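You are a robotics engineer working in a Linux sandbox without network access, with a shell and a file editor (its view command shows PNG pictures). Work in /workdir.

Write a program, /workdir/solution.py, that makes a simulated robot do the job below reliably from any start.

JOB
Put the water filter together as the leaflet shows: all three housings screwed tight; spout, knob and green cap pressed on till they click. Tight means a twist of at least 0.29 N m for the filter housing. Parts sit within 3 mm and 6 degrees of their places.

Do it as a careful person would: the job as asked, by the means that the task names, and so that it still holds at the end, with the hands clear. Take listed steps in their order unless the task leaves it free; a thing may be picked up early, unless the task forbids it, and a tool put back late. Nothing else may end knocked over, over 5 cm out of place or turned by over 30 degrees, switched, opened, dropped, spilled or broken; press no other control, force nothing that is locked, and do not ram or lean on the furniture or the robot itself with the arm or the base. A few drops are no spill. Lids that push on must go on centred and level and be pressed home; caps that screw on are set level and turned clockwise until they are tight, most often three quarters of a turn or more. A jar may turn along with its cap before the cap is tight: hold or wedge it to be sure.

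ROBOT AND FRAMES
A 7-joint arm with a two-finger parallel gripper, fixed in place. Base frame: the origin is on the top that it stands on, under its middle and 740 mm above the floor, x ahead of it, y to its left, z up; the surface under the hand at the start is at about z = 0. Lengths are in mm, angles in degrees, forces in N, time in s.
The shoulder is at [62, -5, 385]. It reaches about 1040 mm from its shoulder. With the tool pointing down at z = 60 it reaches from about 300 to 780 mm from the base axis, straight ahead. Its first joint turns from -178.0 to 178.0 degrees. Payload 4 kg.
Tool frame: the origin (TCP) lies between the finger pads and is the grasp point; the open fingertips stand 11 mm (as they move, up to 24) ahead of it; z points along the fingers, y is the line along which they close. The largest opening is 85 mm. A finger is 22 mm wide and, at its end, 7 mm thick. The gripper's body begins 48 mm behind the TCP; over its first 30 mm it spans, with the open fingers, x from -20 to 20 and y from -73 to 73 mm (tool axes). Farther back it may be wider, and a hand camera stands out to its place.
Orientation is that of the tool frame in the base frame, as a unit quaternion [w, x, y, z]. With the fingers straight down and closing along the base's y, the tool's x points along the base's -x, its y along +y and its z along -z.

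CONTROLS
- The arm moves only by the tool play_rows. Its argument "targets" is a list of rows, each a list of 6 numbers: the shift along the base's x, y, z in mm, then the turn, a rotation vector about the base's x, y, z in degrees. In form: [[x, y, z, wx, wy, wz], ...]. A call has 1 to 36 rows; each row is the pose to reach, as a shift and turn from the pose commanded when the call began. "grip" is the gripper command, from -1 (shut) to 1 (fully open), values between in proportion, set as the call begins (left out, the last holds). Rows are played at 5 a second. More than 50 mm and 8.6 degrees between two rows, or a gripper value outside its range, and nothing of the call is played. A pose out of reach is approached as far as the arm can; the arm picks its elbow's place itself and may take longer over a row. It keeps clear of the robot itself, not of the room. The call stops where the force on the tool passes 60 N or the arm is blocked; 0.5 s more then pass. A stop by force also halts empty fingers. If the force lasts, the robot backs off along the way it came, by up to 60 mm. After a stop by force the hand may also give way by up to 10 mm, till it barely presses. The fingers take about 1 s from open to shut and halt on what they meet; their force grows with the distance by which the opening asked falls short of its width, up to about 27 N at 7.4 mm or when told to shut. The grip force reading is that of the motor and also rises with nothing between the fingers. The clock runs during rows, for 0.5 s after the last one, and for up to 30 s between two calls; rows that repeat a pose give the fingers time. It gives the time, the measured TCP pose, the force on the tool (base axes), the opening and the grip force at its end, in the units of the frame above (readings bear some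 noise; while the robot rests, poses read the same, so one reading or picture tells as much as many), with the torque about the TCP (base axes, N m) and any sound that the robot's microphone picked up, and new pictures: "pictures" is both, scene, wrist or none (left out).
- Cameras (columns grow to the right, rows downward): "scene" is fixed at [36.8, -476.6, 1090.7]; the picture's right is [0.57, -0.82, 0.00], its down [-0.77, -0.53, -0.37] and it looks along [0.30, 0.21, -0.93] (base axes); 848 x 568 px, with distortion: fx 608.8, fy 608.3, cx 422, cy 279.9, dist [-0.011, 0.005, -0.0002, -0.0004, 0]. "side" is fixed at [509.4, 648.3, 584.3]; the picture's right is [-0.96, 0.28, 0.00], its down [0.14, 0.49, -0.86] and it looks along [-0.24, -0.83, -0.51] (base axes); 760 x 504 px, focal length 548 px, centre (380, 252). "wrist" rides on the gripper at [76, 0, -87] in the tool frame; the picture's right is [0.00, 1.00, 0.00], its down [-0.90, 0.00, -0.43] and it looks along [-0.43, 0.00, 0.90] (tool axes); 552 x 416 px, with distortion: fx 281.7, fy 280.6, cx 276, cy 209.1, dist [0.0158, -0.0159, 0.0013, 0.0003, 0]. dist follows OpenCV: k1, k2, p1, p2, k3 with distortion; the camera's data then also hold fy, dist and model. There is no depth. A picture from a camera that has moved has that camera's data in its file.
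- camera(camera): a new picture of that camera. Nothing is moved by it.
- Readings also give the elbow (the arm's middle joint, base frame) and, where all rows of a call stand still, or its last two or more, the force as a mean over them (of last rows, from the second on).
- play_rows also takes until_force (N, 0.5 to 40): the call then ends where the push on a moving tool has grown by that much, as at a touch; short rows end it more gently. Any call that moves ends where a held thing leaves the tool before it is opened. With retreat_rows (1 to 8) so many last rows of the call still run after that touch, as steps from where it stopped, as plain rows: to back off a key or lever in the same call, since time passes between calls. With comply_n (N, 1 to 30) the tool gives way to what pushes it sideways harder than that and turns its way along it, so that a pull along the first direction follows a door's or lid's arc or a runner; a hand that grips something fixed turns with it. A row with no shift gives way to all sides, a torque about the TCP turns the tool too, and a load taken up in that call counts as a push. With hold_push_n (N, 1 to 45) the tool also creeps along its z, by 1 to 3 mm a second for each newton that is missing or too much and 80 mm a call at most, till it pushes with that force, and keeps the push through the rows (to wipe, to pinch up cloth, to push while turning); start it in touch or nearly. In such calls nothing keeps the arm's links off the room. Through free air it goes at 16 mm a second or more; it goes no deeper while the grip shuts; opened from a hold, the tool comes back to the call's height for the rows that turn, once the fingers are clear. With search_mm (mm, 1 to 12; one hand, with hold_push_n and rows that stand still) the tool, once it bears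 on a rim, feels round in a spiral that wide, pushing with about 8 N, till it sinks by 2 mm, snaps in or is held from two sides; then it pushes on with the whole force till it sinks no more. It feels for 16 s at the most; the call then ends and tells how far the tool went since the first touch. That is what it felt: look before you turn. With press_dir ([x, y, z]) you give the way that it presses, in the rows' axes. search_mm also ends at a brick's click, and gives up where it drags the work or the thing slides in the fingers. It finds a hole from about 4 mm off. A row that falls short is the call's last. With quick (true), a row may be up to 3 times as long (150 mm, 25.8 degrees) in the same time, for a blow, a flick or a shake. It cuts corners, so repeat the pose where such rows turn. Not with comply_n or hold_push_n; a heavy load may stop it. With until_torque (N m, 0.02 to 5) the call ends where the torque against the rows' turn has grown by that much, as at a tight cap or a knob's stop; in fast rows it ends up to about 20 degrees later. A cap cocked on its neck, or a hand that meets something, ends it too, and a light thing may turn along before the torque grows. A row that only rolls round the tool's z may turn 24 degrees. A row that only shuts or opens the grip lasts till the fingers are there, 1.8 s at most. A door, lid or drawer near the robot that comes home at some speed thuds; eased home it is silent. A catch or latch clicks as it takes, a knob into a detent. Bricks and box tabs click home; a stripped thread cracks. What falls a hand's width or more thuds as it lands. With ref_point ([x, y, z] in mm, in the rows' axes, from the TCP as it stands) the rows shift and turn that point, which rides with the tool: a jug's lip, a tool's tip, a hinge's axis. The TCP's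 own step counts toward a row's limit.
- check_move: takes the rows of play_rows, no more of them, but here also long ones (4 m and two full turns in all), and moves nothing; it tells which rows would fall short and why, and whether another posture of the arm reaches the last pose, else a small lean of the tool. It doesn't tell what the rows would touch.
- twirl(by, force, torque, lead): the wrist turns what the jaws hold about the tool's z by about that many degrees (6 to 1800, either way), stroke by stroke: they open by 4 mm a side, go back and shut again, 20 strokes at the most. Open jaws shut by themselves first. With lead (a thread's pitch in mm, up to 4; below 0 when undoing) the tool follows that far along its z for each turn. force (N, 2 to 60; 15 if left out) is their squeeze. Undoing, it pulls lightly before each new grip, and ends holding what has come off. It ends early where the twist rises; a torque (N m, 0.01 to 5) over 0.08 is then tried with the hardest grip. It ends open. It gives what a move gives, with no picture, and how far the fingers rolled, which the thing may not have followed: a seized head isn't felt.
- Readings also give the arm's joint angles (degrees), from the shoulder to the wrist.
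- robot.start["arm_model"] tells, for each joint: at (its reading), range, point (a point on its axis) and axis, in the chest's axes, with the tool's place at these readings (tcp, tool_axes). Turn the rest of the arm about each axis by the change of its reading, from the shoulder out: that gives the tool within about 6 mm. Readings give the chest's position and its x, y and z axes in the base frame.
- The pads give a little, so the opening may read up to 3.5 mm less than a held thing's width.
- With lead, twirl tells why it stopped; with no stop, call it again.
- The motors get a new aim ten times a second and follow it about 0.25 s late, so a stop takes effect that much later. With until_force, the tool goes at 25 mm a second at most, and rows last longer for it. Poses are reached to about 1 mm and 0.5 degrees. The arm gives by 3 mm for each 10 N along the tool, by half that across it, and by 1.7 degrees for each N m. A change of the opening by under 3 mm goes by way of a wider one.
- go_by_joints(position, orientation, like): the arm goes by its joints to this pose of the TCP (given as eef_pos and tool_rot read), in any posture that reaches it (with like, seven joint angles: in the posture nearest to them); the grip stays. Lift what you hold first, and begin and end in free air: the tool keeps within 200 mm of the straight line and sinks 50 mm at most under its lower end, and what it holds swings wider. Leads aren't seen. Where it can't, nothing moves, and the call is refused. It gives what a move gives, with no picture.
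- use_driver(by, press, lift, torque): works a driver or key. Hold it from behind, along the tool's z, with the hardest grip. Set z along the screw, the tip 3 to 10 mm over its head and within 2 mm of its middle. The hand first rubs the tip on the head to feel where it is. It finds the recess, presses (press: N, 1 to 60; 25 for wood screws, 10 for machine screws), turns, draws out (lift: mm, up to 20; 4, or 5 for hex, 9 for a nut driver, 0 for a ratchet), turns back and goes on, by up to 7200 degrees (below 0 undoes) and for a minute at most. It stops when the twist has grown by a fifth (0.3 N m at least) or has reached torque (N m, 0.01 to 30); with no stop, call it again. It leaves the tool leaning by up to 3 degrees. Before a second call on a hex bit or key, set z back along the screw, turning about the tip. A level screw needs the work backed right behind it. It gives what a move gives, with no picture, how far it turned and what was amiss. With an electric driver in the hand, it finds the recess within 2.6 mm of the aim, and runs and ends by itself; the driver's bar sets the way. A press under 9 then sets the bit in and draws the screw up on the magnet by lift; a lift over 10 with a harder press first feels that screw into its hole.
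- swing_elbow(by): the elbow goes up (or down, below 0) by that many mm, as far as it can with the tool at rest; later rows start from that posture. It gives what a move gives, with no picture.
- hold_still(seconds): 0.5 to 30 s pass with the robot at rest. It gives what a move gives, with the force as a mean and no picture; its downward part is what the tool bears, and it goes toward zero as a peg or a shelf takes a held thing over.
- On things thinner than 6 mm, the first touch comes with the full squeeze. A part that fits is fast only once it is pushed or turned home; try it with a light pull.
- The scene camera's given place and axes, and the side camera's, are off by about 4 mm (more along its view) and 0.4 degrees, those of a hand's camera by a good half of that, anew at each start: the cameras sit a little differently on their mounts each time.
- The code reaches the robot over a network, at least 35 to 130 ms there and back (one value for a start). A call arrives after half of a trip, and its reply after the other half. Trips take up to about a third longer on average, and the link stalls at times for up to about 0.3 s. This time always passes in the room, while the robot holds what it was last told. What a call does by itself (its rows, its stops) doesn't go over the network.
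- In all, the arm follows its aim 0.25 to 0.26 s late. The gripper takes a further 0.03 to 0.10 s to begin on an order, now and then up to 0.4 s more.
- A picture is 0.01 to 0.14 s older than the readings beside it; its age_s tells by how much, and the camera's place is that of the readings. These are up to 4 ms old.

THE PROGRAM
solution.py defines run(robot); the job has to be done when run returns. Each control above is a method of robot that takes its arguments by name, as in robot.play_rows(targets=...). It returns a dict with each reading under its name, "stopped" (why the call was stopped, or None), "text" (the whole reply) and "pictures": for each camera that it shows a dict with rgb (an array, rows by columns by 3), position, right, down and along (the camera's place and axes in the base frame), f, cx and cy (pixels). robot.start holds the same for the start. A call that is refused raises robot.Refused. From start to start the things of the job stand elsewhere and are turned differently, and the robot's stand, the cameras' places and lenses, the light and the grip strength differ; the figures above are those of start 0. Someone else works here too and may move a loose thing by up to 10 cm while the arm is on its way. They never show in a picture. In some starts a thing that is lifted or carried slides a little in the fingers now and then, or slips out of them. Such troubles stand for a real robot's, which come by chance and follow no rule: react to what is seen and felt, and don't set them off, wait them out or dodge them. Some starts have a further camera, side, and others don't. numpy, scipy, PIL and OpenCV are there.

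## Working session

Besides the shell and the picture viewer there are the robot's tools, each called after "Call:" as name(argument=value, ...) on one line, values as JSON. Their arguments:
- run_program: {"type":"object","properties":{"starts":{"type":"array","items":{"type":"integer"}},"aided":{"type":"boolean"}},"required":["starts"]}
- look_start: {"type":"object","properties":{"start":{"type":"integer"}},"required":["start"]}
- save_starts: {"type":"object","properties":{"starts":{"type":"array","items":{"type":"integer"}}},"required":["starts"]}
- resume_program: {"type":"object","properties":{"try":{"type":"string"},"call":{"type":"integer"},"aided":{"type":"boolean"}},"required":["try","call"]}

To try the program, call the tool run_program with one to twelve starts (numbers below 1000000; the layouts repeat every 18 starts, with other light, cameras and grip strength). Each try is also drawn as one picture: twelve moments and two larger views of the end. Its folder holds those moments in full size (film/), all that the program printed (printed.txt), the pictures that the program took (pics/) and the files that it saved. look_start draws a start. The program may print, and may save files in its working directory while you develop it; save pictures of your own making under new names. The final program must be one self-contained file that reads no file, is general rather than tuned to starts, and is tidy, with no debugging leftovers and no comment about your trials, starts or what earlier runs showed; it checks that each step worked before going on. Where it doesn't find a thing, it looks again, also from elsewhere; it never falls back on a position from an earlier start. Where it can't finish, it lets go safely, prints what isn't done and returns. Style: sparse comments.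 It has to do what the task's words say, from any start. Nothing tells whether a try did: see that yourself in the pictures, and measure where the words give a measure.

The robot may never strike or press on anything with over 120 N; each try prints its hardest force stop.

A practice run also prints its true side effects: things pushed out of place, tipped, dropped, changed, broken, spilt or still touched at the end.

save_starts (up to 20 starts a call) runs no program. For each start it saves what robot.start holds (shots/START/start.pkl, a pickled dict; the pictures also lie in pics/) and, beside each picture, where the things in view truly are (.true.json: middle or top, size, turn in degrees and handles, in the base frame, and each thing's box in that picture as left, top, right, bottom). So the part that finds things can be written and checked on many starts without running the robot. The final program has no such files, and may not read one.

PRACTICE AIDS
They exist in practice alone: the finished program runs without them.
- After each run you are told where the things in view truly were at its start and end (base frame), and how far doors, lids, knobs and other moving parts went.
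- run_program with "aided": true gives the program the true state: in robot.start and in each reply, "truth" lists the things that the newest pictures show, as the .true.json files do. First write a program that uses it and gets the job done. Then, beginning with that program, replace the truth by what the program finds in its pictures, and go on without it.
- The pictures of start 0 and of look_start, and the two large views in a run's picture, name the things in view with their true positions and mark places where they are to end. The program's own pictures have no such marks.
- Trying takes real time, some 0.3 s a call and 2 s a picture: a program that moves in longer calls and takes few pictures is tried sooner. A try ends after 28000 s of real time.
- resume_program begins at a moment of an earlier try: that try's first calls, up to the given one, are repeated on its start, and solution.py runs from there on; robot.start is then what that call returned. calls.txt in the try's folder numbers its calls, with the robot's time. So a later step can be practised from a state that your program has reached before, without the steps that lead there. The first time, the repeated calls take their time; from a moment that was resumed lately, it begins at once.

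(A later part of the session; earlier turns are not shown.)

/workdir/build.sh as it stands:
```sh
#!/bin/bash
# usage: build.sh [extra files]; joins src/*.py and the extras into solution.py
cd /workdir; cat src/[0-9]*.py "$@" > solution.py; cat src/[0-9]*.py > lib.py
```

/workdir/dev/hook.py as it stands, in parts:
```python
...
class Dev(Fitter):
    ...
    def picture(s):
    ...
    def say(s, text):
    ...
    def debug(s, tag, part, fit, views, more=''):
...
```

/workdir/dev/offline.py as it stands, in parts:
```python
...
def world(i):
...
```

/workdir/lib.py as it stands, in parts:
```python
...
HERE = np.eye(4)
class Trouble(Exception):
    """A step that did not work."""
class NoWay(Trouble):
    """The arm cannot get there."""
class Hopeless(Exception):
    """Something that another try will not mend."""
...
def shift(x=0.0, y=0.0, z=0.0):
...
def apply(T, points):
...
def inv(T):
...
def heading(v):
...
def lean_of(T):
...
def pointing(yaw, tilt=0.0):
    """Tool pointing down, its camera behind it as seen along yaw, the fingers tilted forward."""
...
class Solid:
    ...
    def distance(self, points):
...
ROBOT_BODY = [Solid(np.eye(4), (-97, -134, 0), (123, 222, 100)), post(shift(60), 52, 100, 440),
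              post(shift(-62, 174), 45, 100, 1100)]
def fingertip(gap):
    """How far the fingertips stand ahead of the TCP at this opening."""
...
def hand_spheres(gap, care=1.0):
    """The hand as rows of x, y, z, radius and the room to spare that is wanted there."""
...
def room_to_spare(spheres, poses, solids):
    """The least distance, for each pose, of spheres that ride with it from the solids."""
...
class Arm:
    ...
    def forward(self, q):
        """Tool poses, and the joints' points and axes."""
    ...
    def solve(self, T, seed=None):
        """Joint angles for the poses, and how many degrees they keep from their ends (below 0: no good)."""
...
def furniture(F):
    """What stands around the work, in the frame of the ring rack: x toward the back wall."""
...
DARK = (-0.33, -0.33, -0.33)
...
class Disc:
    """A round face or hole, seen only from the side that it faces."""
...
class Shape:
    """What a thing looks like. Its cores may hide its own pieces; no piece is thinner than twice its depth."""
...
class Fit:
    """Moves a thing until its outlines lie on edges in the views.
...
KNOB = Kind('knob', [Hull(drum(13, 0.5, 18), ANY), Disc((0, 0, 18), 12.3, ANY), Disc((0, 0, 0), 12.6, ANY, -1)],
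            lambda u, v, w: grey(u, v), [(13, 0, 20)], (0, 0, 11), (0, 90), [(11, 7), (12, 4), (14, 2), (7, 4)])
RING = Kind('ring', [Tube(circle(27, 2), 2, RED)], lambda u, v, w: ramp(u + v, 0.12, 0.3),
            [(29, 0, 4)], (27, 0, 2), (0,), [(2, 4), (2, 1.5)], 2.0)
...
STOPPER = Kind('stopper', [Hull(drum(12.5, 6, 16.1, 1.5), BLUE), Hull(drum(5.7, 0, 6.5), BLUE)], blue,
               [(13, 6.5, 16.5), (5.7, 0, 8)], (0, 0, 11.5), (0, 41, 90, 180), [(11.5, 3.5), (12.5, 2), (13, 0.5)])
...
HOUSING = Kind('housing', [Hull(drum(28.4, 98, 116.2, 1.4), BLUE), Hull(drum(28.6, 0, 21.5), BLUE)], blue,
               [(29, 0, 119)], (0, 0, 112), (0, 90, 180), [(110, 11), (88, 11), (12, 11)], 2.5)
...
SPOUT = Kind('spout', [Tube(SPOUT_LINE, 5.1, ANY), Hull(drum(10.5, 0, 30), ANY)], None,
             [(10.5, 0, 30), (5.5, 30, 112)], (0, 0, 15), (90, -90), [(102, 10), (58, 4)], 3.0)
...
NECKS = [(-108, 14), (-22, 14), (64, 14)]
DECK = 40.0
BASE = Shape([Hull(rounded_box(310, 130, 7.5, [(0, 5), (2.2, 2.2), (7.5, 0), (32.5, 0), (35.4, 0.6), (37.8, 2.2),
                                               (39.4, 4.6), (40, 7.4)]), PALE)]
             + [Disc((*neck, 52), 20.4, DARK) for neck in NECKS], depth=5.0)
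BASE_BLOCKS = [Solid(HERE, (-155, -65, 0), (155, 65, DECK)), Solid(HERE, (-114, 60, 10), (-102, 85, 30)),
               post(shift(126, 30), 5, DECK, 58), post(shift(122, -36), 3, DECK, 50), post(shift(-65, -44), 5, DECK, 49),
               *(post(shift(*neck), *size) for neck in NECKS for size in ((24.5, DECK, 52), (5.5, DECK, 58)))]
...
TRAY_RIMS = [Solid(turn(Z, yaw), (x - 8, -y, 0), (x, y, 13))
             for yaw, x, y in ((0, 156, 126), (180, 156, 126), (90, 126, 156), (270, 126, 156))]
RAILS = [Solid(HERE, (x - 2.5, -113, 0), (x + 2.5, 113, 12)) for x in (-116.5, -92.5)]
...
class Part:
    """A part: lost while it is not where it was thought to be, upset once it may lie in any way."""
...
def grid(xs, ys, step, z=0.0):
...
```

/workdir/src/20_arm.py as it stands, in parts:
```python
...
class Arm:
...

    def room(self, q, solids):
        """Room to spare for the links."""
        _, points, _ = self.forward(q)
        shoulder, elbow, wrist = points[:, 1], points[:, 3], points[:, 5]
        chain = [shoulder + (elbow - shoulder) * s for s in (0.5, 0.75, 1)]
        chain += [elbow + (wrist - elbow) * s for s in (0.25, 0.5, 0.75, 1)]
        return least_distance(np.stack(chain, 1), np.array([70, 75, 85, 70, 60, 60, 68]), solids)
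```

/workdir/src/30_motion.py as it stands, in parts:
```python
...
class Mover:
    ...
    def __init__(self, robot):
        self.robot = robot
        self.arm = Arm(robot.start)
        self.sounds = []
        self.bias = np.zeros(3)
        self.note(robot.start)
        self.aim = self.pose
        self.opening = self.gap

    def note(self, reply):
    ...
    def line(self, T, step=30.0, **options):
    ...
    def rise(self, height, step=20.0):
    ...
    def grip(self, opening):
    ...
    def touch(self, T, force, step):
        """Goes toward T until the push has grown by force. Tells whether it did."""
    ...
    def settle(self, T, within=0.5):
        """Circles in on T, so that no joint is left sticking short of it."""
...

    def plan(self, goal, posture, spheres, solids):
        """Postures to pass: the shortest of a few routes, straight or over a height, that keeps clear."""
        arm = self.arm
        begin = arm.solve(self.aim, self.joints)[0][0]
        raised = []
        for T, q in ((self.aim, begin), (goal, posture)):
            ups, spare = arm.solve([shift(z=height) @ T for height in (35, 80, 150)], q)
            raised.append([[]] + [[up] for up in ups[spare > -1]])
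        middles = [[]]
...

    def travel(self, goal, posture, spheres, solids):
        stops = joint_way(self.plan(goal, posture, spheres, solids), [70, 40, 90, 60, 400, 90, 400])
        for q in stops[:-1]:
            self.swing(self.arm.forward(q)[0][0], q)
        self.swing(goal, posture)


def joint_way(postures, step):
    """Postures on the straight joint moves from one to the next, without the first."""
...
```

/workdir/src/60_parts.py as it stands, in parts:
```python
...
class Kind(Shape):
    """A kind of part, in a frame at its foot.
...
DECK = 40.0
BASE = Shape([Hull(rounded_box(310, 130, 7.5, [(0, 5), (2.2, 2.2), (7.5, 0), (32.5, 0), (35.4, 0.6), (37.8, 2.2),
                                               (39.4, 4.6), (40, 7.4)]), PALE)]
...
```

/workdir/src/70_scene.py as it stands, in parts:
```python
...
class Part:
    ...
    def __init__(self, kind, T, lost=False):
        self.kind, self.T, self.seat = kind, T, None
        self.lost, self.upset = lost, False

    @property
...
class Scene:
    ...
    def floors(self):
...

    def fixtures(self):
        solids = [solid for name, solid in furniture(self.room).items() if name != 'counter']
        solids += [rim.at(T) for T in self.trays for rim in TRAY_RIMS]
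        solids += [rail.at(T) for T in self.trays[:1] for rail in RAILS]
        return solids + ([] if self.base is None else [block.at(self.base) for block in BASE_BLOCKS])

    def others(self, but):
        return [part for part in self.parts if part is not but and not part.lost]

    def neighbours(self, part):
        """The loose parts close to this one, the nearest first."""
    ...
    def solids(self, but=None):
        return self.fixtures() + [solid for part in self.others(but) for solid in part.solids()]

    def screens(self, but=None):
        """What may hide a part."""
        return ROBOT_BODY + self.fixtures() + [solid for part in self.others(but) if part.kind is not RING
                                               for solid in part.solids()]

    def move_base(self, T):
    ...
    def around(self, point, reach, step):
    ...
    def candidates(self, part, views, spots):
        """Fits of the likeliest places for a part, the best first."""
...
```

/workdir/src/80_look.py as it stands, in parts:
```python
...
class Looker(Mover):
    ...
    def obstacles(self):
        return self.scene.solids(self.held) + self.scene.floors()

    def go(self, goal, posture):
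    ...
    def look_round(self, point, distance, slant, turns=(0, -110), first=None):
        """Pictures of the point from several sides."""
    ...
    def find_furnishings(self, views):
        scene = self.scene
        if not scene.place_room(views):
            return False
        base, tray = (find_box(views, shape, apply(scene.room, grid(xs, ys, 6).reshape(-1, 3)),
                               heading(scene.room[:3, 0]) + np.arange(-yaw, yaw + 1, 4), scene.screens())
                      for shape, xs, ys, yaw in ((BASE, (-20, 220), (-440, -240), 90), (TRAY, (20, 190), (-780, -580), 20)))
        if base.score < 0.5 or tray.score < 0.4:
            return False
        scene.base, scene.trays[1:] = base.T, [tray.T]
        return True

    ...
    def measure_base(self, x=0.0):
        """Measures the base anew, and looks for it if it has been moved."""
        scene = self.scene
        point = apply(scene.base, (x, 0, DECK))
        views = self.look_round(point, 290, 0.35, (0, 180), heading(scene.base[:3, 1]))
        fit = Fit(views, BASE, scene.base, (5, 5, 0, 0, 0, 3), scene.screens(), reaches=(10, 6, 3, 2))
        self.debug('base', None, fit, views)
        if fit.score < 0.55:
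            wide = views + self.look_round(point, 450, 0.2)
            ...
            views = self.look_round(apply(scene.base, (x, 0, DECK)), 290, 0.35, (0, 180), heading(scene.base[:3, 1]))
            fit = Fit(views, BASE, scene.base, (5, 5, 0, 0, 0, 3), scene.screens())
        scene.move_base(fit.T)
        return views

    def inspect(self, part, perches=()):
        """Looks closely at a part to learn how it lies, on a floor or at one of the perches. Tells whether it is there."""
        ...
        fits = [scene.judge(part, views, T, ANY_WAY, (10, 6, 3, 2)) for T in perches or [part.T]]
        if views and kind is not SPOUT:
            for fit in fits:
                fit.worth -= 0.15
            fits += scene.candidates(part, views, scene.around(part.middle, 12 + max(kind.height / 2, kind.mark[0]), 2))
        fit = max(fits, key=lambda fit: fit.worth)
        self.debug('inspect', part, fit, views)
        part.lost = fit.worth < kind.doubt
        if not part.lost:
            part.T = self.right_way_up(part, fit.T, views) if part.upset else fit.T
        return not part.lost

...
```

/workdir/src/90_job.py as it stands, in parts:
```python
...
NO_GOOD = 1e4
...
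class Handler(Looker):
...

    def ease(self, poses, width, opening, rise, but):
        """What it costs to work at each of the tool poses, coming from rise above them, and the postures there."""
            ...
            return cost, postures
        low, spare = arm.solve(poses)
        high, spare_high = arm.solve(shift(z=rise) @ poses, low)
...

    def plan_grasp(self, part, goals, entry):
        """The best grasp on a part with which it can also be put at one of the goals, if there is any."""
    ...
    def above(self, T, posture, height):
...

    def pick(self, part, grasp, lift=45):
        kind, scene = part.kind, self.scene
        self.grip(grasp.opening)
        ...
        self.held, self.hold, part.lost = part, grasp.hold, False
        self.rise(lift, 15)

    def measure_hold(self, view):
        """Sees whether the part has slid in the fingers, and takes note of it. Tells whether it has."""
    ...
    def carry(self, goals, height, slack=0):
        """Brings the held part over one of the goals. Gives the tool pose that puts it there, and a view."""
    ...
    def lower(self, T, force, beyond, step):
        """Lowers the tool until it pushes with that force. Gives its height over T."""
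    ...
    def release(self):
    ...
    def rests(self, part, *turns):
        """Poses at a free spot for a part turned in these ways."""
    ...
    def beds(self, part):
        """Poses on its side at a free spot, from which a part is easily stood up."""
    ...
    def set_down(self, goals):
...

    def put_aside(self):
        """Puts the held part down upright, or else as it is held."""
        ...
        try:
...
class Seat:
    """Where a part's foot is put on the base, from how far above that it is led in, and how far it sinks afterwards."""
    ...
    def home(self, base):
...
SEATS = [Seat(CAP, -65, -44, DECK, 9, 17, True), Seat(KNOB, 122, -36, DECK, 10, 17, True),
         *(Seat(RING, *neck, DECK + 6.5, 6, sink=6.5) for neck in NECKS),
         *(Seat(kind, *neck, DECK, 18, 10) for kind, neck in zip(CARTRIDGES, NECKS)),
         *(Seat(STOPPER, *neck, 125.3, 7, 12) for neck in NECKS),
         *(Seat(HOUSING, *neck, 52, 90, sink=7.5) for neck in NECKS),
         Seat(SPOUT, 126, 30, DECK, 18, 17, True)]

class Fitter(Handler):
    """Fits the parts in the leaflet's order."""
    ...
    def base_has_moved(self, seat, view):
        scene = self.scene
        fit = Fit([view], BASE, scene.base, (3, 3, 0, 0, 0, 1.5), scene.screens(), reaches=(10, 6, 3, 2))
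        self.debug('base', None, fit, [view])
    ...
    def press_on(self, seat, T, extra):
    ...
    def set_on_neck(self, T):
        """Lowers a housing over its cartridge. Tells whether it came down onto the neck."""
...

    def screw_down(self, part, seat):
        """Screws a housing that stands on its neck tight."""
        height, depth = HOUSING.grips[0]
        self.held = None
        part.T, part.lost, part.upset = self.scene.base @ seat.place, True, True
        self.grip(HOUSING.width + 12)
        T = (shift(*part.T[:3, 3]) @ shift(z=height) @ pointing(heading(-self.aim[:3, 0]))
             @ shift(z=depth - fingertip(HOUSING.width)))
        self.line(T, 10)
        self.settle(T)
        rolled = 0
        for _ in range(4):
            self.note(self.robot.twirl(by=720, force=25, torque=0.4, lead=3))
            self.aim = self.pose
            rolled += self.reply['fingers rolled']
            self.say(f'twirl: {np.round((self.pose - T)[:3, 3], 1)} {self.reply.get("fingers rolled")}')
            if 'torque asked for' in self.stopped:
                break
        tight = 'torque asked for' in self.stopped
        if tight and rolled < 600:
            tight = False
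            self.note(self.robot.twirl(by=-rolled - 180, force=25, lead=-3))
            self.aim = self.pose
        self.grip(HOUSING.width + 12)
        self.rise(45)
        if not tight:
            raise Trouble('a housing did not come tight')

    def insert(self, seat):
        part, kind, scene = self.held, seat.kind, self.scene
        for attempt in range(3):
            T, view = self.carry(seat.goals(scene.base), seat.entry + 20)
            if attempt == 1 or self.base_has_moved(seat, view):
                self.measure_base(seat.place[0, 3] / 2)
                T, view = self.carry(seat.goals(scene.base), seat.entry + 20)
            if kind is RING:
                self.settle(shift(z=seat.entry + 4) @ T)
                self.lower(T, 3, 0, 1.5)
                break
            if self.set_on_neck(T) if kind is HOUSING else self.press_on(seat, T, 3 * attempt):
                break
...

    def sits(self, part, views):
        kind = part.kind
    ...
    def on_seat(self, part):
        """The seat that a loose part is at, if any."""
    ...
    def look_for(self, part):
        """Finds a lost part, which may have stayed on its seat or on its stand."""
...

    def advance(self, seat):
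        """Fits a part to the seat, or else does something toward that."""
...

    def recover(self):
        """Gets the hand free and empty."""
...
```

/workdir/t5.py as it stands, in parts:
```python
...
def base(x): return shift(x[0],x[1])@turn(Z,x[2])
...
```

View /workdir/pics/a.png

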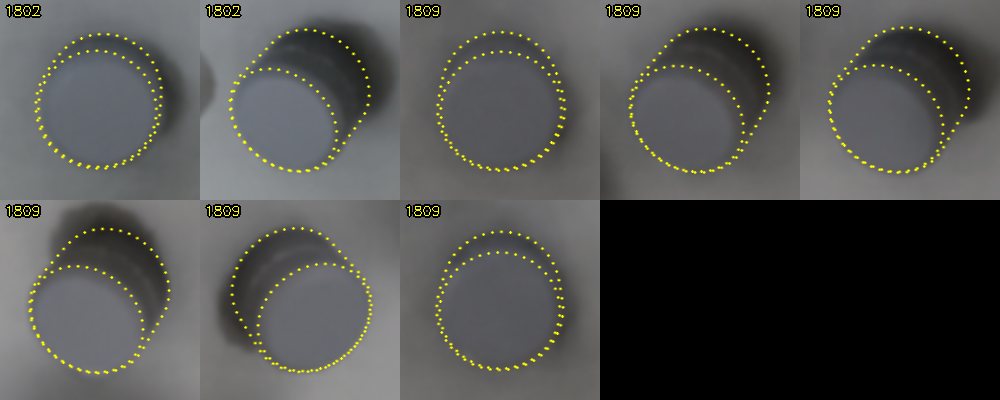

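```bash
cd /workdir && cat > /tmp/e.py <<'EOF'
import sys; sys.path.insert(0,'/workdir')
from dev.ed import *

# ---- planner
cut('src/30_motion.py', "    def plan(self, goal, posture, spheres, solids):", "    def travel(", '''    def routes(self, goal, posture):
        """Postures to pass on the way to the goal, straight or over a height, the shortest route first."""
        arm = self.arm
        begin = arm.solve(self.aim, self.joints)[0][0]
        raised = []
        for T, q in ((self.aim, begin), (goal, posture)):
            ups, spare = arm.solve([shift(z=height) @ T for height in (35, 80, 150)], q)
            raised.append([[]] + [[up] for up in ups[spare > -1]])
        middles = [[]]
        for lean, bend in ((30, 112), (16, 105), (8, 100), (22, 88), (0, 118)):
            over = [np.clip([q[0], lean, 0, bend, 0, 180 - lean - bend, q[6] + q[4] * np.cos(np.radians(q[5]))],
                            arm.low, arm.high) for q in (begin, posture)]
            middles += [over, [(over[0] + over[1]) / 2]]
        return sorted((np.array([begin, *a, *middle, *b, posture]) for a in raised[0] for b in raised[1]
                       for middle in middles), key=lambda q: (np.abs(np.diff(q, axis=0)).max(1) + 15).sum())

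    def plan(self, goal, posture, spheres, solids):
        """The first route that keeps clear, or else the best one, bent until it does."""
        arm, routes = self.arm, self.routes(goal, posture)

        def room(q):
            return np.minimum(room_to_spare(spheres, arm.forward(q)[0], solids + ROBOT_BODY), arm.room(q, solids))

        def lack(route):
            way = joint_way(route, 2)
            at = arm.forward(way)[0][:, :3, 3]
            wanted = np.minimum(*(end - 1 + 0.1 * np.linalg.norm(at - T[:3, 3], axis=1)
                                  for end, T in zip(ends, (self.aim, goal))))
            lacks = np.maximum(np.minimum(wanted, 20) - room(way), 0)
            return lacks.max() + lacks.sum() / 20

        ends, lacks = room(routes[0][[0, -1]]), []
        for route in routes:
            lacks.append(lack(route))
            if lacks[-1] == 0:
                return route
        best, least = routes[np.argmin(lacks)], min(lacks)
        for _ in range(250):
            if least < 2:
                break
            route, k = best.copy(), self.dice.integers(1, len(best))
            if len(best) < 7 and (k == len(best) - 1 or self.dice.random() < 0.2):
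                route = np.insert(best, k, (best[k - 1] + best[k]) / 2, 0)
            k = min(k, len(route) - 2)
            route[k] = np.clip(route[k] + self.dice.normal(0, 1, 7) * self.dice.uniform(2, 12), arm.low, arm.high)
            if route[k, 3] > 14 and (less := lack(route)) < least - 0.2:
                best, least = route, less
        if least > 9:
            raise NoWay('there is no free way')
        return best

''')
sub('src/30_motion.py', "        self.sounds = []\n", "        self.sounds = []\n        self.dice = np.random.default_rng(0)\n")

# ---- the base does not hide itself
cut('src/70_scene.py', "    def fixtures(self):", "    def others(", '''    def fixtures(self, but=None):
        solids = [solid for name, solid in furniture(self.room).items() if name != 'counter']
        solids += [rim.at(T) for T in self.trays for rim in TRAY_RIMS]
        solids += [rail.at(T) for T in self.trays[:1] for rail in RAILS]
        return solids + ([] if self.base is None or but is BASE else [block.at(self.base) for block in BASE_BLOCKS])

''')
sub('src/70_scene.py', "return self.fixtures() + [solid for part in self.others(but) for solid in part.solids()]", "return self.fixtures(but) + [solid for part in self.others(but) for solid in part.solids()]")
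sub('src/70_scene.py', """        return ROBOT_BODY + self.fixtures() + [solid for part in self.others(but) if part.kind is not RING
                                               for solid in part.solids()]""", """        return ROBOT_BODY + self.fixtures(but) + [solid for part in self.others(but) if part.kind is not RING
                                                  for solid in part.solids()]""")
sub('src/70_scene.py', "        self.lost, self.upset = lost, False\n", "        self.lost, self.upset, self.turned = lost, False, 0\n")
sub('src/80_look.py', "(5, 5, 0, 0, 0, 3), scene.screens(), reaches", "(5, 5, 0, 0, 0, 3), scene.screens(BASE), reaches")
sub('src/80_look.py', "            fit = Fit(views, BASE, scene.base, (5, 5, 0, 0, 0, 3), scene.screens())\n", "            fit = Fit(views, BASE, scene.base, (5, 5, 0, 0, 0, 3), scene.screens(BASE))\n")
sub('src/90_job.py', "(3, 3, 0, 0, 0, 1.5), scene.screens(), reaches", "(3, 3, 0, 0, 0, 1.5), scene.screens(BASE), reaches")
sub('src/80_look.py', "heading(scene.room[:3, 0]) + np.arange(-yaw, yaw + 1, 4), scene.screens())", "heading(scene.room[:3, 0]) + np.arange(-yaw, yaw + 1, 4), scene.screens(BASE))")

# ---- inspect: the penalty is only for ranking
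cut('src/80_look.py', "        if views and kind is not SPOUT:\n", "        self.debug('inspect'", '''        fit = max(fits, key=lambda fit: fit.worth)
        if views and kind is not SPOUT:
            spots = scene.around(part.middle, 12 + max(kind.height / 2, kind.mark[0]), 2)
            fit = next((new for new in scene.candidates(part, views, spots) if new.worth > fit.worth - 0.15), fit)
''')
sub('src/80_look.py', "        return self.scene.solids(self.held) + self.scene.floors()\n", """        last_seen = [solid for part in self.scene.parts if part.lost for solid in part.solids()]
        return self.scene.solids(self.held) + self.scene.floors() + last_seen
""")

# ---- picking: guarded lift
sub('src/90_job.py', "    def pick(self, part, grasp, lift=45):\n", "    def take_hold(self, part, grasp):\n")
sub('src/90_job.py', """        self.rise(lift, 15)

""", """
    def pick(self, part, grasp):
        self.take_hold(part, grasp)
        if BASE_BLOCKS[0].at(self.scene.base).distance(part.middle * [1, 1, 0]) > 0:
            return self.rise(45, 15)
        if self.touch(shift(z=110 if part.kind is HOUSING else 45) @ self.aim, 9, 4):
            self.line(grasp.T, 5)
            self.release()
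            part.lost = True
            raise Trouble(f'the {part.kind.name} is stuck on the base')

""")
sub('src/90_job.py', "    def put_aside(self):", '''    def move(self, part, goals):
        """Puts a loose part at one of the goals. Tells whether there was a way to."""
        grasp = self.plan_grasp(part, goals, 15)
        if grasp:
            self.say(f'MOVE {part.kind.name} from lean {lean_of(part.T):.0f} to {lean_of(goals[0]):.0f} cost {grasp.cost:.0f}')
            self.pick(part, grasp)
            self.set_down(goals)
        return grasp is not None

    def put_aside(self):''')
sub('src/90_job.py', "Seat(HOUSING, *neck, 52, 90, sink=7.5)", "Seat(HOUSING, *neck, 52, 90, 4, sink=7.5)")

cut('src/90_job.py', "    def screw_down(self, part, seat):", "    def sits(", '''    def screw_down(self, part, seat):
        """Screws a housing that stands on its neck tight."""
        self.held = None
        part.T, part.lost, part.upset = self.scene.base @ seat.place, True, True
        self.grip(HOUSING.width + 12)
        T = upright_over(part.T, heading(-self.aim[:3, 0]))
        self.line(T, 10)
        self.settle(T)
        for _ in range(4):
            self.twirl(part, by=720, torque=0.4, lead=3)
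            if self.stopped:
                break
        tight = 'torque asked for' in self.stopped
        if tight and part.turned < 600:  # Tight too soon: it is cocked.
            self.twirl(part, by=-part.turned - 180, lead=-3)
            tight, part.turned = False, 0
        self.grip(HOUSING.width + 12)
        self.rise(45)
        if not tight:
            raise Trouble('a housing did not come tight')

    def twirl(self, part, **options):
        self.note(self.robot.twirl(force=25, **options))
        self.aim = self.pose
        part.turned += self.reply['fingers rolled']
        self.say(f'twirl: {np.round(self.pose[:3, 3], 1)} {self.reply.get("fingers rolled")} q4 {self.joints[3]}')

    def insert(self, seat):
        """Puts the held part on its seat."""
        kind, scene = seat.kind, self.scene
        self.held.turned = 0
        for attempt in range(3):
            T, view = self.carry(seat.goals(scene.base), seat.entry + 20)
            if attempt == 1 or self.base_has_moved(seat, view):
                self.measure_base(seat.place[0, 3] / 2)
                T, view = self.carry(seat.goals(scene.base), seat.entry + 20)
            if kind is RING:
                self.settle(shift(z=seat.entry + 4) @ T)
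                self.lower(T, 3, 0, 1.5)
                return
            if self.set_on_neck(T) if kind is HOUSING else self.press_on(seat, T, 3 * attempt):
                return
            self.rise(T[2, 3] + seat.entry + 20 - self.aim[2, 3], 15)
        raise Trouble(f'the {kind.name} did not go on')

    def finish(self, part, seat):
        """Screws the part tight or lets go of it, and sees that it sits right."""
        kind, scene = part.kind, self.scene
        self.sounds.clear()
        if kind is HOUSING:
            self.screw_down(part, seat)
        elif self.held:
            self.release()
        part.T, part.seat, part.lost, part.upset = seat.home(scene.base), seat, False, False
        views = self.measure_base(seat.place[0, 3] / 2) if kind is HOUSING else [self.picture()]
        if 'pop' in self.sounds or not (self.sits(part, views) or self.sits(part, self.look_round(part.middle, 230, 0.6))):
            part.seat, part.lost, part.upset = None, True, True
            raise Trouble(f'the {kind.name} does not sit right')

''')

cut('src/90_job.py', "    def advance(self, seat):", "    def recover(", '''    def elbow_room(self, shifts):
        """How far the elbow can still bend over the nearest housing, with the base shifted by each of the shifts."""
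        poses = [shift(*d) @ upright_over(seat.home(self.scene.base), 0)
                 for d in shifts for seat in SEATS if seat.kind is HOUSING]
        return self.arm.high[3] - self.arm.solve(poses)[0][:, 3].reshape(len(shifts), -1).max(1)

    def slide_base(self):
        """Slides the base outward by its middle neck, so that the hand can stand upright on every housing."""
        scene = self.scene

        def in_the_way(d, points):
            return min(block.at(shift(*d * s) @ scene.base).distance(points).min()
                       for block in BASE_BLOCKS[:2] for s in (0.5, 1)) < 10

        shifts = scene.around(np.zeros(3), 100, 4) * [1, 1, 0]
        shifts = sorted(shifts[self.elbow_room(shifts) > 2.4], key=np.linalg.norm)
        edge = apply(scene.base, BASE.pieces[0].cloud[48:72])
        edge = np.vstack([np.linspace(a, b, 20) for a, b in zip(edge, np.roll(edge, 1, 0))])
        d = next((d for d in shifts if min(solid.distance(edge + d).min() for solid in scene.fixtures(BASE)) > 6), None)
        if d is None:
            raise Hopeless('the base stands too near the robot')
        for part in scene.parts:
            if in_the_way(d, apply(part.T, part.kind.points)):
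                if not self.move(part, self.rests(part, HERE)):
                    raise Trouble(f'the {part.kind.name} is in the way of the base')
                return
        poses = np.array([scene.base @ shift(*NECKS[1], DECK + 4.5) @ pointing(yaw, tilt) @ shift(z=-fingertip(49))
                          for yaw in (90, -90) for tilt in range(-15, 16, 5)])
        cost, postures = self.ease(poses, 49, 65, 60, BASE)
        cost += self.ease(shift(*d) @ poses, 49, 65, 60, BASE)[0]
        if cost.min() > NO_GOOD / 2:
            raise Hopeless('the base cannot be gripped')
        T = poses[cost.argmin()]
        self.say(f'SLIDE {d} cost {cost.min():.0f}')
        self.grip(65)
        self.above(T, postures[cost.argmin()], 45)
        if not self.base_has_moved(SEATS[0], self.picture()) and not self.touch(T, 6, 5):
            self.grip(0)
            self.say('shut')
            self.touch(shift(*d) @ T, 35, 3)
            self.say(f'slid {np.round((self.pose - T)[:3, 3], 1)}')
            scene.move_base(shift(*(self.pose - T)[:2, 3]) @ scene.base)
            self.aim = shift(*(self.pose - T)[:2, 3]) @ T
            self.grip(65)
        self.rise(45)
        self.measure_base()

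    def advance(self, seat):
        """Fits a part to the seat, or else does something toward that."""
        scene = self.scene
        for part in scene.parts:
            if part.lost:
                return self.look_for(part)
        if seat is SEATS[0] and self.elbow_room([np.zeros(3)])[0] < 1.6:
            return self.slide_base()
        goals = seat.goals(scene.base)
        loose = [part for part in scene.parts if part.kind is seat.kind and not part.seat]
        part = loose[0]
        if len(loose) > 1:
            part = min(loose, key=lambda part: -NO_GOOD * (self.on_seat(part) is seat)
                       + (self.plan_grasp(part, goals, seat.entry) or [NO_GOOD])[0])
        if part.kind in (KNOB, STOPPER, SPOUT) and not part.upset and not self.inspect(part):
            raise Trouble(f'the {part.kind.name} is not where it was')
        off = inv(scene.base @ seat.place) @ part.T
        on = lean_of(off) < 8 and np.linalg.norm(off[:2, 3]) < 4 and off[2, 3] < 4.5
        if on and part.kind is RING:
            return self.finish(part, seat)
        if lean_of(part.T) < 50 and (grasp := self.plan_grasp(part, goals, seat.entry)):
            if on:
                self.take_hold(part, grasp)
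                self.lower(self.aim, seat.push, 10, 0.6)
            else:
                self.pick(part, grasp)
                self.insert(seat)
            return self.finish(part, seat)
        moves = [(part, self.rests(part, HERE)), (part, self.beds(part))]
        moves += [(other, self.rests(other, HERE)) for other in scene.neighbours(part) if other.kind is not SPOUT]
        if not any(self.move(*move) for move in moves):
            part.lost = True
            raise Trouble(f'the {part.kind.name} is out of reach')

''')
sub('src/90_job.py', "class Fitter(Handler):", '''def upright_over(T, yaw):
    """The tool pose in which a housing at T is screwed."""
    height, depth = HOUSING.grips[0]
    return shift(*T[:3, 3]) @ shift(z=height) @ pointing(yaw) @ shift(z=depth - fingertip(HOUSING.width))


class Fitter(Handler):''')
EOF
python3 /tmp/e.py && ./build.sh dev/hook.py && time python3 -m dev.noway 2>&1 | grep -v "^\[ *[0-9]*\. .*\.\]$" | cut -c1-150
```

```text
115.90604726186066 [-84.  82.  -9.  44. -14.  87. -33.]
[   64.    67.    71.    72.    68.    59.    55.    54.    55.    56.    56.    56.    56.    56.    60.    86. 10284. 10284. 10284. 10284. 10284. 10
    83.    58.    55.    54.    54.    54.    57.    81.]
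begin [-84.  77.  -9.  47. -14.  89. -34.] goal [  -1.   72.   52.  105.   13.   19. -107.] [ 258. -485.   75.] [ 314. -462.  112.]
[-12. -56. -56. -56. -56. -56. -49. -10.  31.] [60. 60. 60. 60. 60. 60. 60. 60. 60.]
[[ -84.   77.   -9.   47.  -14.   89.  -34.]
 [ -51.   -6.    4.   99.    2.   82.  -69.]
 [ -32.   39.   51.   94.    5.   52.  -82.]
 [ -21.   66.   52.  102.   10.   31.  -81.]
 [  -6.   63.   42.   89.   12.   47.  -84.]
 [  -5.   66.   43.   94.   18.   29.  -98.]
 [  -1.   72.   52.  105.   13.   19. -107.]]
begin [-84.  77.  -9.  47. -14.  89. -34.] goal [ -11.   67.   37.   96.   31.   37. -126.] [ 258. -485.   75.] [ 316. -464.  112.]
[ -8. -27. -50. -56. -55. -56. -40. -19.   3.  31.] [60. 60. 60. 60. 60. 60. 60. 60. 60. 60.]
[[ -84.   77.   -9.   47.  -14.   89.  -34.]
 [ -54.   34.   12.   77.   -1.   72.  -73.]
 [ -11.   67.   37.   96.   31.   37. -126.]]
begin [-84.  77.  -9.  47. -14.  89. -34.] goal [ -19.   67.   27.   85.   33.   52. -131.] [ 258. -485.   75.] [ 318. -466.  112.]
[[ -84.   77.   -9.   47.  -14.   89.  -34.]
 [ -52.   22.    0.   88.    0.   70.  -72.]
 [ -19.   67.   27.   85.   33.   52. -131.]]
40.00638180170598 [37. 66.  4. 57.  4. 61. 63.]
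[10046. 10044. 10041.    39.    37.    35.    34.    33.    32.    32.    33.    33.    34.    36.    38. 10040. 10042. 10045. 10047. 10050. 10053. 10
 10073. 10064. 10063. 10060. 10058. 10055. 10052. 10049.]
begin [37. 62.  4. 56.  4. 65. 63.] goal [-32.  24.   0. 138.   0.  25.   1.] [596. 337. 128.] [ 251. -120.  161.]
[[ 37.  62.   4.  56.   4.  65.  63.]
 [ 35.  16.  -8. 122.  11.  63.  56.]
 [-32.   0.   0. 118.   0.  62.   1.]
 [-32.  24.   0. 138.   0.  25.   1.]]
begin [37. 62.  4. 56.  4. 65. 63.] goal [-35.  24.  -2. 139.  -1.  25.  -7.] [596. 337. 128.] [ 251. -120.  161.]
[[ 37.  62.   4.  56.   4.  65.  63.]
 [ 33.   1.  -5. 132.  -4.  59.  58.]
 [-35.   0.   0. 118.   0.  62.  -8.]
 [-35.  24.  -2. 139.  -1.  25.  -7.]]
begin [37. 62.  4. 56.  4. 65. 63.] goal [-29.  24.   2. 139.   1.  25.   8.] [596. 337. 128.] [ 252. -120.  161.]
[[ 37.  62.   4.  56.   4.  65.  63.]
 [ 37.  30.   0. 112.   0.  38.  65.]
 [-29.  30.   0. 112.   0.  38.   9.]
 [-29.  18.   2. 136.   1.  33.   8.]
 [-29.  24.   2. 139.   1.  25.   8.]]
real	0m31.228s
user	0m30.940s
sys	0m0.403s
```

```bash
cd /workdir && cat > /tmp/e.py <<'EOF'
import sys; sys.path.insert(0,'/workdir')
from dev.ed import *
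cut('src/90_job.py', "        scene = self.scene\n\n        def in_the_way", "        poses = np.array([scene.base @ shift(*NECKS[1]", '''        scene = self.scene
        footprint = apply(scene.base, grid((-155, 156), (-65, 86), 10, 10).reshape(-1, 3))

        def meets(d, solids):
            return any(solid.distance(footprint + d).min() < min(8, solid.distance(footprint).min() - 1)
                       for solid in solids)

        shifts = grid((-100, 101), (-100, 101), 4).reshape(-1, 3)
        shifts = sorted(shifts[self.elbow_room(shifts) > 2.4], key=np.linalg.norm)
        d = next((d for d in shifts if not meets(d, scene.fixtures(BASE))), None)
        if d is None:
            raise Hopeless('the base stands too near the robot')
        for part in scene.parts:
            if meets(d, part.solids()):
                if not self.move(part, self.rests(part, HERE)):
                    raise Trouble(f'the {part.kind.name} is in the way of the base')
                return
''')
EOF
python3 /tmp/e.py && ./build.sh dev/hook.py && cat > /tmp/s.py <<'EOF'
import sys, time; sys.path.insert(0,'/workdir')
from dev.offline import *
class Stop(Exception): pass
for i in (8, 9, 17, 3, 4):
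    m = world(i); m.say = print; t0=time.time()
    def mv(part, goals): print('move', part.kind.name, np.round(goals[0][:3,3])); part.T = goals[0]; return True
    def stop(*a): raise Stop
    m.move = mv; m.grip = stop
    print(i, m.elbow_room([np.zeros(3)]))
    try:
        while m.elbow_room([np.zeros(3)])[0] < 1.6: m.slide_base()
    except Stop: pass
    print(round(time.time()-t0,1))
EOF
python3 /tmp/s.py
```

```text
8 [-2.59501178]
move carbon cartridge [429. -80.   0.]
SLIDE [32.  0.  0.] cost 42
0.9
9 [-2.04673952]
SLIDE [ 24. -12.   0.] cost 41
0.4
17 [-5.11581471]Traceback (most recent call last):
  File "/tmp/s.py", line 11, in <module>
    while m.elbow_room([np.zeros(3)])[0] < 1.6: m.slide_base()
                                                ~~~~~~~~~~~~^^
  File "/workdir/lib.py", line 1574, in slide_base
    raise Hopeless('the base cannot be gripped')
lib.Hopeless: the base cannot be gripped
```

```bash
cd /workdir && cat > /tmp/s2.py <<'EOF'
import sys, time; sys.path.insert(0,'/workdir')
from dev.offline import *
for i in (8, 9, 17):
    m = world(i); scene = m.scene
    for neck in NECKS[1:]:
      for yaw in (90, -90):
        poses = np.array([scene.base @ shift(*neck, DECK + 4.5) @ pointing(yaw, tilt) @ shift(z=-fingertip(49)) for tilt in range(-25, 26, 5)])
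        print(i, neck, yaw, np.round(m.ease(poses, 49, 65, 60, BASE)[0]), np.round(m.arm.solve(poses)[0][:,3]))
EOF
python3 /tmp/s2.py
```

```text
8 (-22, 14) 90 [10097. 10085. 10073. 10060. 10047. 10033.    29.    26.    24. 10086. 10126.] [162. 159. 156. 152. 148. 144. 139. 134. 130. 125. 120.]
8 (-22, 14) -90 [10178. 10133. 10063. 10050.    36.    31. 10045. 10059. 10072. 10084. 10098.] [120. 125. 130. 134. 139. 143. 148. 152. 156. 159. 162.]
8 (64, 14) 90 [10310. 10115. 10092. 10125. 10151. 10080. 10045.    49. 10080. 10119. 10153.] [-180.  173.  166.  160.  154.  149.  144.  139.  134.  129.  123.]
8 (64, 14) -90 [10226. 10190. 10138. 10095. 10077. 10100. 10159. 10125. 10092. 10115. 10310.] [ 123.  129.  134.  139.  144.  149.  154.  160.  166.  173. -180.]
9 (-22, 14) 90 [10117. 10098. 10085. 10189. 10099. 10039.    33.    27.    23.    24.    30.] [170. 165. 161. 156. 151. 146. 141. 136. 131. 126. 121.]
9 (-22, 14) -90 [10098. 10089. 10079. 10069. 10060. 10052. 10103. 10193. 10088. 10101. 10119.] [121. 126. 131. 136. 141. 146. 151. 156. 161. 165. 170.]
9 (64, 14) 90 [10081. 10070. 10060. 10049.    37.    24.    21.    29.    61. 10088. 10093.] [155. 152. 150. 146. 142. 138. 134. 129. 125. 120. 115.]
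9 (64, 14) -90 [10142. 10132. 10098.    58.    32.    28.    41. 10053. 10063. 10074. 10084.] [115. 120. 125. 129. 134. 138. 142. 146. 150. 152. 155.]
17 (-22, 14) 90 [10445. 10487. 10468. 10410. 10339. 10280. 10225. 10132. 10077. 10089. 10103.] [123. 127. 132. 137. 142. 146. 150. 155. 158. 162. 164.]
17 (-22, 14) -90 [10102. 10090. 10079. 10134. 10227. 10282. 10340. 10395. 10435. 10441. 10394.] [164. 162. 158. 155. 150. 146. 142. 137. 132. 127. 123.]
17 (64, 14) 90 [10361. 10398. 10359. 10255. 10110.    18.    28.    39. 10050. 10059. 10067.] [116. 120. 124. 129. 132. 136. 139. 142. 145. 147. 148.]
17 (64, 14) -90 [10069. 10061. 10052.    42.    31.    21. 10113. 10247. 10341. 10373. 10329.] [148. 147. 145. 142. 139. 136. 132. 129. 124. 120. 116.]
```

```bash
cd /workdir && cat > /tmp/s2.py <<'EOF'
import sys, time; sys.path.insert(0,'/workdir')
from dev.offline import *
m = world(17); scene = m.scene
print(np.round(scene.base[:3,3]))
for p in scene.parts: print(p.kind.name, np.round(apply(inv(scene.base), p.T[:3,3])))
T = scene.base @ shift(*NECKS[1], DECK + 4.5) @ pointing(90, 0) @ shift(z=-fingertip(49))
for s in scene.solids(BASE) + ROBOT_BODY:
    r = room_to_spare(hand_spheres(65), T, [s])[0]
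    if r < 10: print(r, np.round(s.T[:3,3]), s.half)
EOF
python3 /tmp/s2.py
```

```text
[ 273. -108.    0.]
ring [-446.  -19.   12.]
sediment cartridge [-230.  125.    4.]
stopper [-385.   37.    4.]
ring [-366.  -34.   12.]
carbon cartridge [-385.  173.    4.]
stopper [-244.  251.    0.]
ring [-287.  -50.   12.]
mineral cartridge [-483. -122.    0.]
stopper [-436.   44.    4.]
housing [283.  31.   0.]
housing [ 485. -186.    0.]
housing [312. 240.   0.]
spout [261. -69.   3.]
knob [ 222. -145.    4.]
vent cap [379. -38.   4.]
```

```bash
cd /workdir && cat >> /tmp/s2.py <<'EOF'
q, spare = m.arm.solve(T); print(q, spare, np.round(T[:3,3]))
for n, s in list(furniture(scene.room).items()): print(n, m.arm.room(q, [s]))
print(m.arm.forward(q)[1].round())
print([np.round(room_to_spare(hand_spheres(g, c), shift(z=up) @ T, scene.solids(BASE) + ROBOT_BODY)) for g, c, up in ((49,.3,0),(65,.3,0),(65,.3,20),(65,1,4),(65,1,60))])
print(m.ease(T[None], 49, 65, 60, BASE))
print(m.arm.solve(shift(z=60) @ T, q))
EOF
python3 /tmp/s2.py | tail -32
```

```text
stopper [-436.   44.    4.]
housing [283.  31.   0.]
housing [ 485. -186.    0.]
housing [312. 240.   0.]
spout [261. -69.   3.]
knob [ 222. -145.    4.]
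vent cap [379. -38.   4.]
[[ -20.89702588   44.63222186    0.05381962  146.05527364    0.18753678  -10.68875197 -148.27031184]] [-2.55527364] [282. -84.  66.]
counter [60.]
back wall [60.]
side wall [60.]
towel [60.]
shelf [-23.19595892]
leaflet [60.]
easel [60.]
easel foot [60.]
first jar [60.]
front jars [60.]
back jars [60.]
green tray [60.]
yellow cloth [60.]
white tray [60.]
[[[  60.   -0.  256.]
  [  58.   -5.  385.]
  [ 194.  -64.  534.]
  [ 334. -110.  684.]
  [ 300.  -91.  479.]
  [ 282.  -84.  375.]
  [ 282.  -84.  208.]]]
[array([60.]), array([60.]), array([60.]), array([60.]), array([60.])]
(array([10279.86518544]), array([[ -20.89702588,   44.63222186,    0.05381962,  146.05527364,    0.18753678,  -10.68875197, -148.27031184]]))
(array([[ -20.94745103,   30.15846724,   -0.0140652 ,  145.10905608,    0.12281557,    4.73126922, -148.20975882]]), array([-1.60905608]))
```

```bash
cd /workdir && cat > /tmp/e.py <<'EOF'
import sys; sys.path.insert(0,'/workdir')
from dev.ed import *
sub('src/20_arm.py', "    def room(self, q, solids):", '''    def swivel(self, T, by):
        """Like solve, with the elbow swung aside until the upper arm is turned by about that much."""
        q, spare = self.solve(T)
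        for _ in range(4 * bool(by)):
            q[:, 2] = by
            q, spare = self.solve(T, q)
        return q, spare

    def room(self, q, solids):''')
sub('src/90_job.py', "def ease(self, poses, width, opening, rise, but):", "def ease(self, poses, width, opening, rise, but, swivel=0):")
sub('src/90_job.py', "low, spare = arm.solve(poses)", "low, spare = arm.swivel(poses, swivel)")
cut('src/90_job.py', "        for part in scene.parts:\n            if meets(d, part.solids()):", "        if not self.base_has_moved(SEATS[0]", '''        for part in scene.parts:
            if meets(d, part.solids()):
                scene.base = shift(*d) @ scene.base
                goals = self.rests(part, HERE)
                scene.base = shift(*-d) @ scene.base
                if not self.move(part, goals):
                    raise Trouble(f'the {part.kind.name} is in the way of the base')
                return
        self.drag_base(d)

    def drag_base(self, d):
        scene = self.scene
        poses = np.array([scene.base @ shift(*NECKS[1], DECK + 4.5) @ pointing(yaw, tilt) @ shift(z=-fingertip(49))
                          for yaw in (90, -90) for tilt in range(-15, 16, 5)])
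        for swivel in (0, 25, -25, 45, -45):
            cost, postures = self.ease(poses, 49, 65, 60, BASE, swivel)
            cost += self.ease(shift(*d) @ poses, 49, 65, 60, BASE, swivel)[0]
            if cost.min() < NO_GOOD / 2:
                break
        else:
            raise Hopeless('the base cannot be gripped')
        T = poses[cost.argmin()]
        self.say(f'SLIDE {d} cost {cost.min():.0f} {np.round(postures[cost.argmin()])} tilt {lean_of(T):.0f}')
        self.grip(65)
        self.above(T, postures[cost.argmin()], 45)
''')
EOF
python3 /tmp/e.py && ./build.sh dev/hook.py && python3 /tmp/s.py
```

```text
8 [-2.59501178]
move carbon cartridge [  99. -485.    0.]
SLIDE [32.  0.  0.] cost 42 [-15.  45.   6. 134.   1.  10.  24.] tilt 170
1.0
9 [-2.04673952]
SLIDE [ 24. -12.   0.] cost 41 [-20.  46.  -5. 131.  -2.  18. -13.] tilt 165
0.5
17 [-5.11581471]Traceback (most recent call last):
  File "/tmp/s.py", line 11, in <module>
    while m.elbow_room([np.zeros(3)])[0] < 1.6: m.slide_base()
                                                ~~~~~~~~~~~~^^
  File "/workdir/lib.py", line 1580, in slide_base
    self.drag_base(d)
    ~~~~~~~~~~~~~~^^^
  File "/workdir/lib.py", line 1592, in drag_base
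    raise Hopeless('the base cannot be gripped')
lib.Hopeless: the base cannot be gripped
```

```bash
cd /workdir && cat > /tmp/s2.py <<'EOF'
import sys, time; sys.path.insert(0,'/workdir')
from dev.offline import *
m = world(17); scene = m.scene
poses = np.array([scene.base @ shift(*NECKS[1], DECK + 4.5) @ pointing(90, tilt) @ shift(z=-fingertip(49)) for tilt in range(-15, 16, 5)])
for sw in (0, 25, -25, 45, -45, 60, -60):
    print(sw, np.round(m.ease(poses, 49, 65, 60, BASE, sw)[0]), np.round(m.ease(shift(44) @ poses, 49, 65, 60, BASE, sw)[0]))
    q, sp = m.arm.swivel(shift(44) @ poses, sw); print('   ', np.round(q[2]), np.round(sp), np.round(m.arm.room(q, scene.solids(BASE))), m.arm.forward(q)[1][2,3].round())
EOF
python3 /tmp/s2.py
```

```text
0 [10468. 10410. 10339. 10280. 10225. 10132. 10077.] [10478. 10432. 10361. 10285. 10232. 10186. 10109.]
    [ -13.   44.    3.  134.    1.    7. -154.] [-8. -5. -1.  2.  1. -4. -8.] [-44. -40. -33. -25. -18. -10.   1.] [343. -70. 688.]
25 [10463. 10406. 10342. 10327. 10380. 10365. 10147.] [10466. 10434. 10356. 10292. 10311. 10396. 10395.]
    [ -12.   44.    4.  134.   -7.    7. -147.] [  6.   8.   6.  -1. -12. -18. -18.] [-46. -43. -34. -25. -24. -31. -29.] [344. -65. 688.]
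-25 [10459. 10419. 10338. 10244. 10117. 10065. 10076.] [10447. 10420. 10367. 10279. 10196. 10087. 10063.]
    [ -14.   44.    1.  134.   10.    7. -164.] [-31. -24. -11.   4.   1.  -3.  -7.] [-35. -34. -31. -25. -13.   2.  21.] [341. -76. 688.]
45 [10457. 10415. 10348. 10423. 10530. 10318. 10266.] [10417. 10442. 10363. 10308. 10453. 10552. 10323.]
    [ -10.   44.    6.  134.  -18.    7. -136.] [ 19.  14.  10.  -8. -35. -40. -35.] [-42. -46. -36. -25. -34. -42. -16.] [346. -58. 688.]
-45 [10386. 10422. 10337. 10192. 10052. 10063. 10076.] [10329. 10366. 10375. 10276. 10147. 10050. 10061.]
    [ -17.   44.   -2.  134.   29.    8. -183.] [-51. -47. -30.   5.   1.  -3.  -7.] [-16. -22. -27. -25.  -7.  18.  49.] [338. -90. 688.]
60 [10430. 10437. 10371. 10582. 10408. 10368. 10563.] [10306. 10435. 10389. 10346. 10670. 10375. 10483.]
    [  -8.   44.   10.  134.  -35.    8. -119.] [ 18.  14.   9. -22. -58. -53. -44.] [-29. -45. -39. -26. -46. -17.  21.] [350. -44. 686.]
-60 [10208. 10357. 10356. 10079. 10049. 10063. 10076.] [10174. 10230. 10363. 10276.    60. 10048. 10061.]
    [ -22.   44.   -9.  133.   51.   11. -205.] [-62. -63. -52.   5.   1.  -3.  -7.] [ 12.  -1. -21. -25.   3.  41.  60.] [ 331. -114.  685.]
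```

Call:
look_start(start=17)

```text
clock: 0.0
eef_pos: [412.0, -294.5, 334.2]
tool_rot: [0.0, 0.0, 1.0, 0.0]
ft_force: [0.6, -0.3, -0.1]
torque: [-0.01, 0.03, -0.01]
finger_gap: 85.2
grasp_force: 0.0
joint angles: [-31.8, 24.0, 12.1, 89.9, -5.3, 66.7, -135.0]
elbow: [204.4, -96.4, 772.0]
chest position: [0.0, -0.1, 384.6]
chest axes: [[1.0, 0.0004, 0.0], [-0.0004, 1.0, 0.0], [0.0, 0.0, 1.0]]
pictures: runs/021_start17/pics/000_scene.png, runs/021_start17/pics/000_wrist.png, runs/021_start17/pics/000_side.png
```

```bash
cd /workdir && cat > /tmp/e.py <<'EOF'
import sys; sys.path.insert(0,'/workdir')
from dev.ed import *
cut('src/20_arm.py', "    def swivel(self, T, by):", "    def room(self, q, solids):", '')
sub('src/90_job.py', "def ease(self, poses, width, opening, rise, but, swivel=0):", "def ease(self, poses, width, opening, rise, but):")
sub('src/90_job.py', "low, spare = arm.swivel(poses, swivel)", "low, spare = arm.solve(poses)")
sub('src/60_parts.py', "BASE = Shape(", "NECK = Kind('neck', [Disc((0, 0, 12.2), 20.4, DARK)], None, [(25.5, 0, 12)], (0, 0, 12), (0,), [(9, 5), (9, 2.5)])\nNECK.cores = []\nBASE = Shape(")
cut('src/90_job.py', "    def drag_base(self, d):", "    def advance(", '''    def drag_base(self, d):
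        scene = self.scene
        neck = Part(NECK, scene.base @ shift(*NECKS[1], DECK))
        grasp = self.plan_grasp(neck, np.array([neck.T]), 15)
        if not grasp:
            raise Hopeless('the base cannot be gripped')
        self.say(f'SLIDE {d} cost {grasp.cost:.0f} {np.round(grasp.posture)} tilt {lean_of(grasp.T):.0f} {self.arm.room(self.arm.solve(shift(*d) @ grasp.T, grasp.posture)[0], scene.solids())}')
        try:
            self.take_hold(neck, grasp)
            self.touch(shift(*d) @ self.aim, 35, 3)
            self.say(f'slid {np.round((self.pose - grasp.T)[:3, 3], 1)}')
            self.release()
            scene.move_base(shift(*neck.T[:2, 3] - apply(scene.base, (*NECKS[1], 0))[:2]) @ scene.base)
        finally:
            self.held = None
            self.measure_base()

''')
EOF
python3 /tmp/e.py && ./build.sh dev/hook.py && python3 /tmp/s.py 2>&1 | grep -v "^  " | head -30
```

```text
8 [-2.59501178]
move carbon cartridge [  99. -485.    0.]
SLIDE [32.  0.  0.] cost 83 [-29.  46.  -2. 128.  -1.  20.  -6.] tilt 165 [29.23805858]
Traceback (most recent call last):
Stop

During handling of the above exception, another exception occurred:

Traceback (most recent call last):
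AttributeError: 'Fake' object has no attribute 'go_by_joints'

During handling of the above exception, another exception occurred:

Traceback (most recent call last):
AttributeError: 'Fake' object has no attribute 'Refused'
```

```bash
cd /workdir && cat > /tmp/e.py <<'EOF'
import sys; sys.path.insert(0,'/workdir')
from dev.ed import *
cut('src/90_job.py', "        try:\n            self.take_hold(neck, grasp)", "    def advance(", '''        self.take_hold(neck, grasp)
        self.touch(shift(*d) @ self.aim, 35, 3)
        self.say(f'slid {np.round((self.pose - grasp.T)[:3, 3], 1)}')
        scene.move_base(shift(*(self.pose - grasp.T)[:2, 3]) @ scene.base)
        self.release()
        self.measure_base()

''')
sub('src/90_job.py', "        footprint = apply(", "        self.measure_base()\n        footprint = apply(")
EOF
python3 /tmp/e.py && ./build.sh dev/hook.py && sed -i 's/m.move = mv;/m.move = mv; m.measure_base = lambda: 0;/' /tmp/s.py && python3 /tmp/s.py 2>&1 | head -30
```

```text
8 [-2.59501178]
move carbon cartridge [  99. -485.    0.]
SLIDE [32.  0.  0.] cost 83 [-29.  46.  -2. 128.  -1.  20.  -6.] tilt 165 [29.23805858]
1.6
9 [-2.04673952]
SLIDE [ 24. -12.   0.] cost 108 [  25.   50.   19.  134.    7.   14. -139.] tilt 158 [9.65646533]
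1.2
17 [-5.11581471]
SLIDE [44.  0.  0.] cost 109 [-45.  47. -14. 136.  -3.   9. 139.] tilt 165 [22.88575292]
0.9
3 [3.69144907]
0.0
4 [3.45164349]
0.0
```

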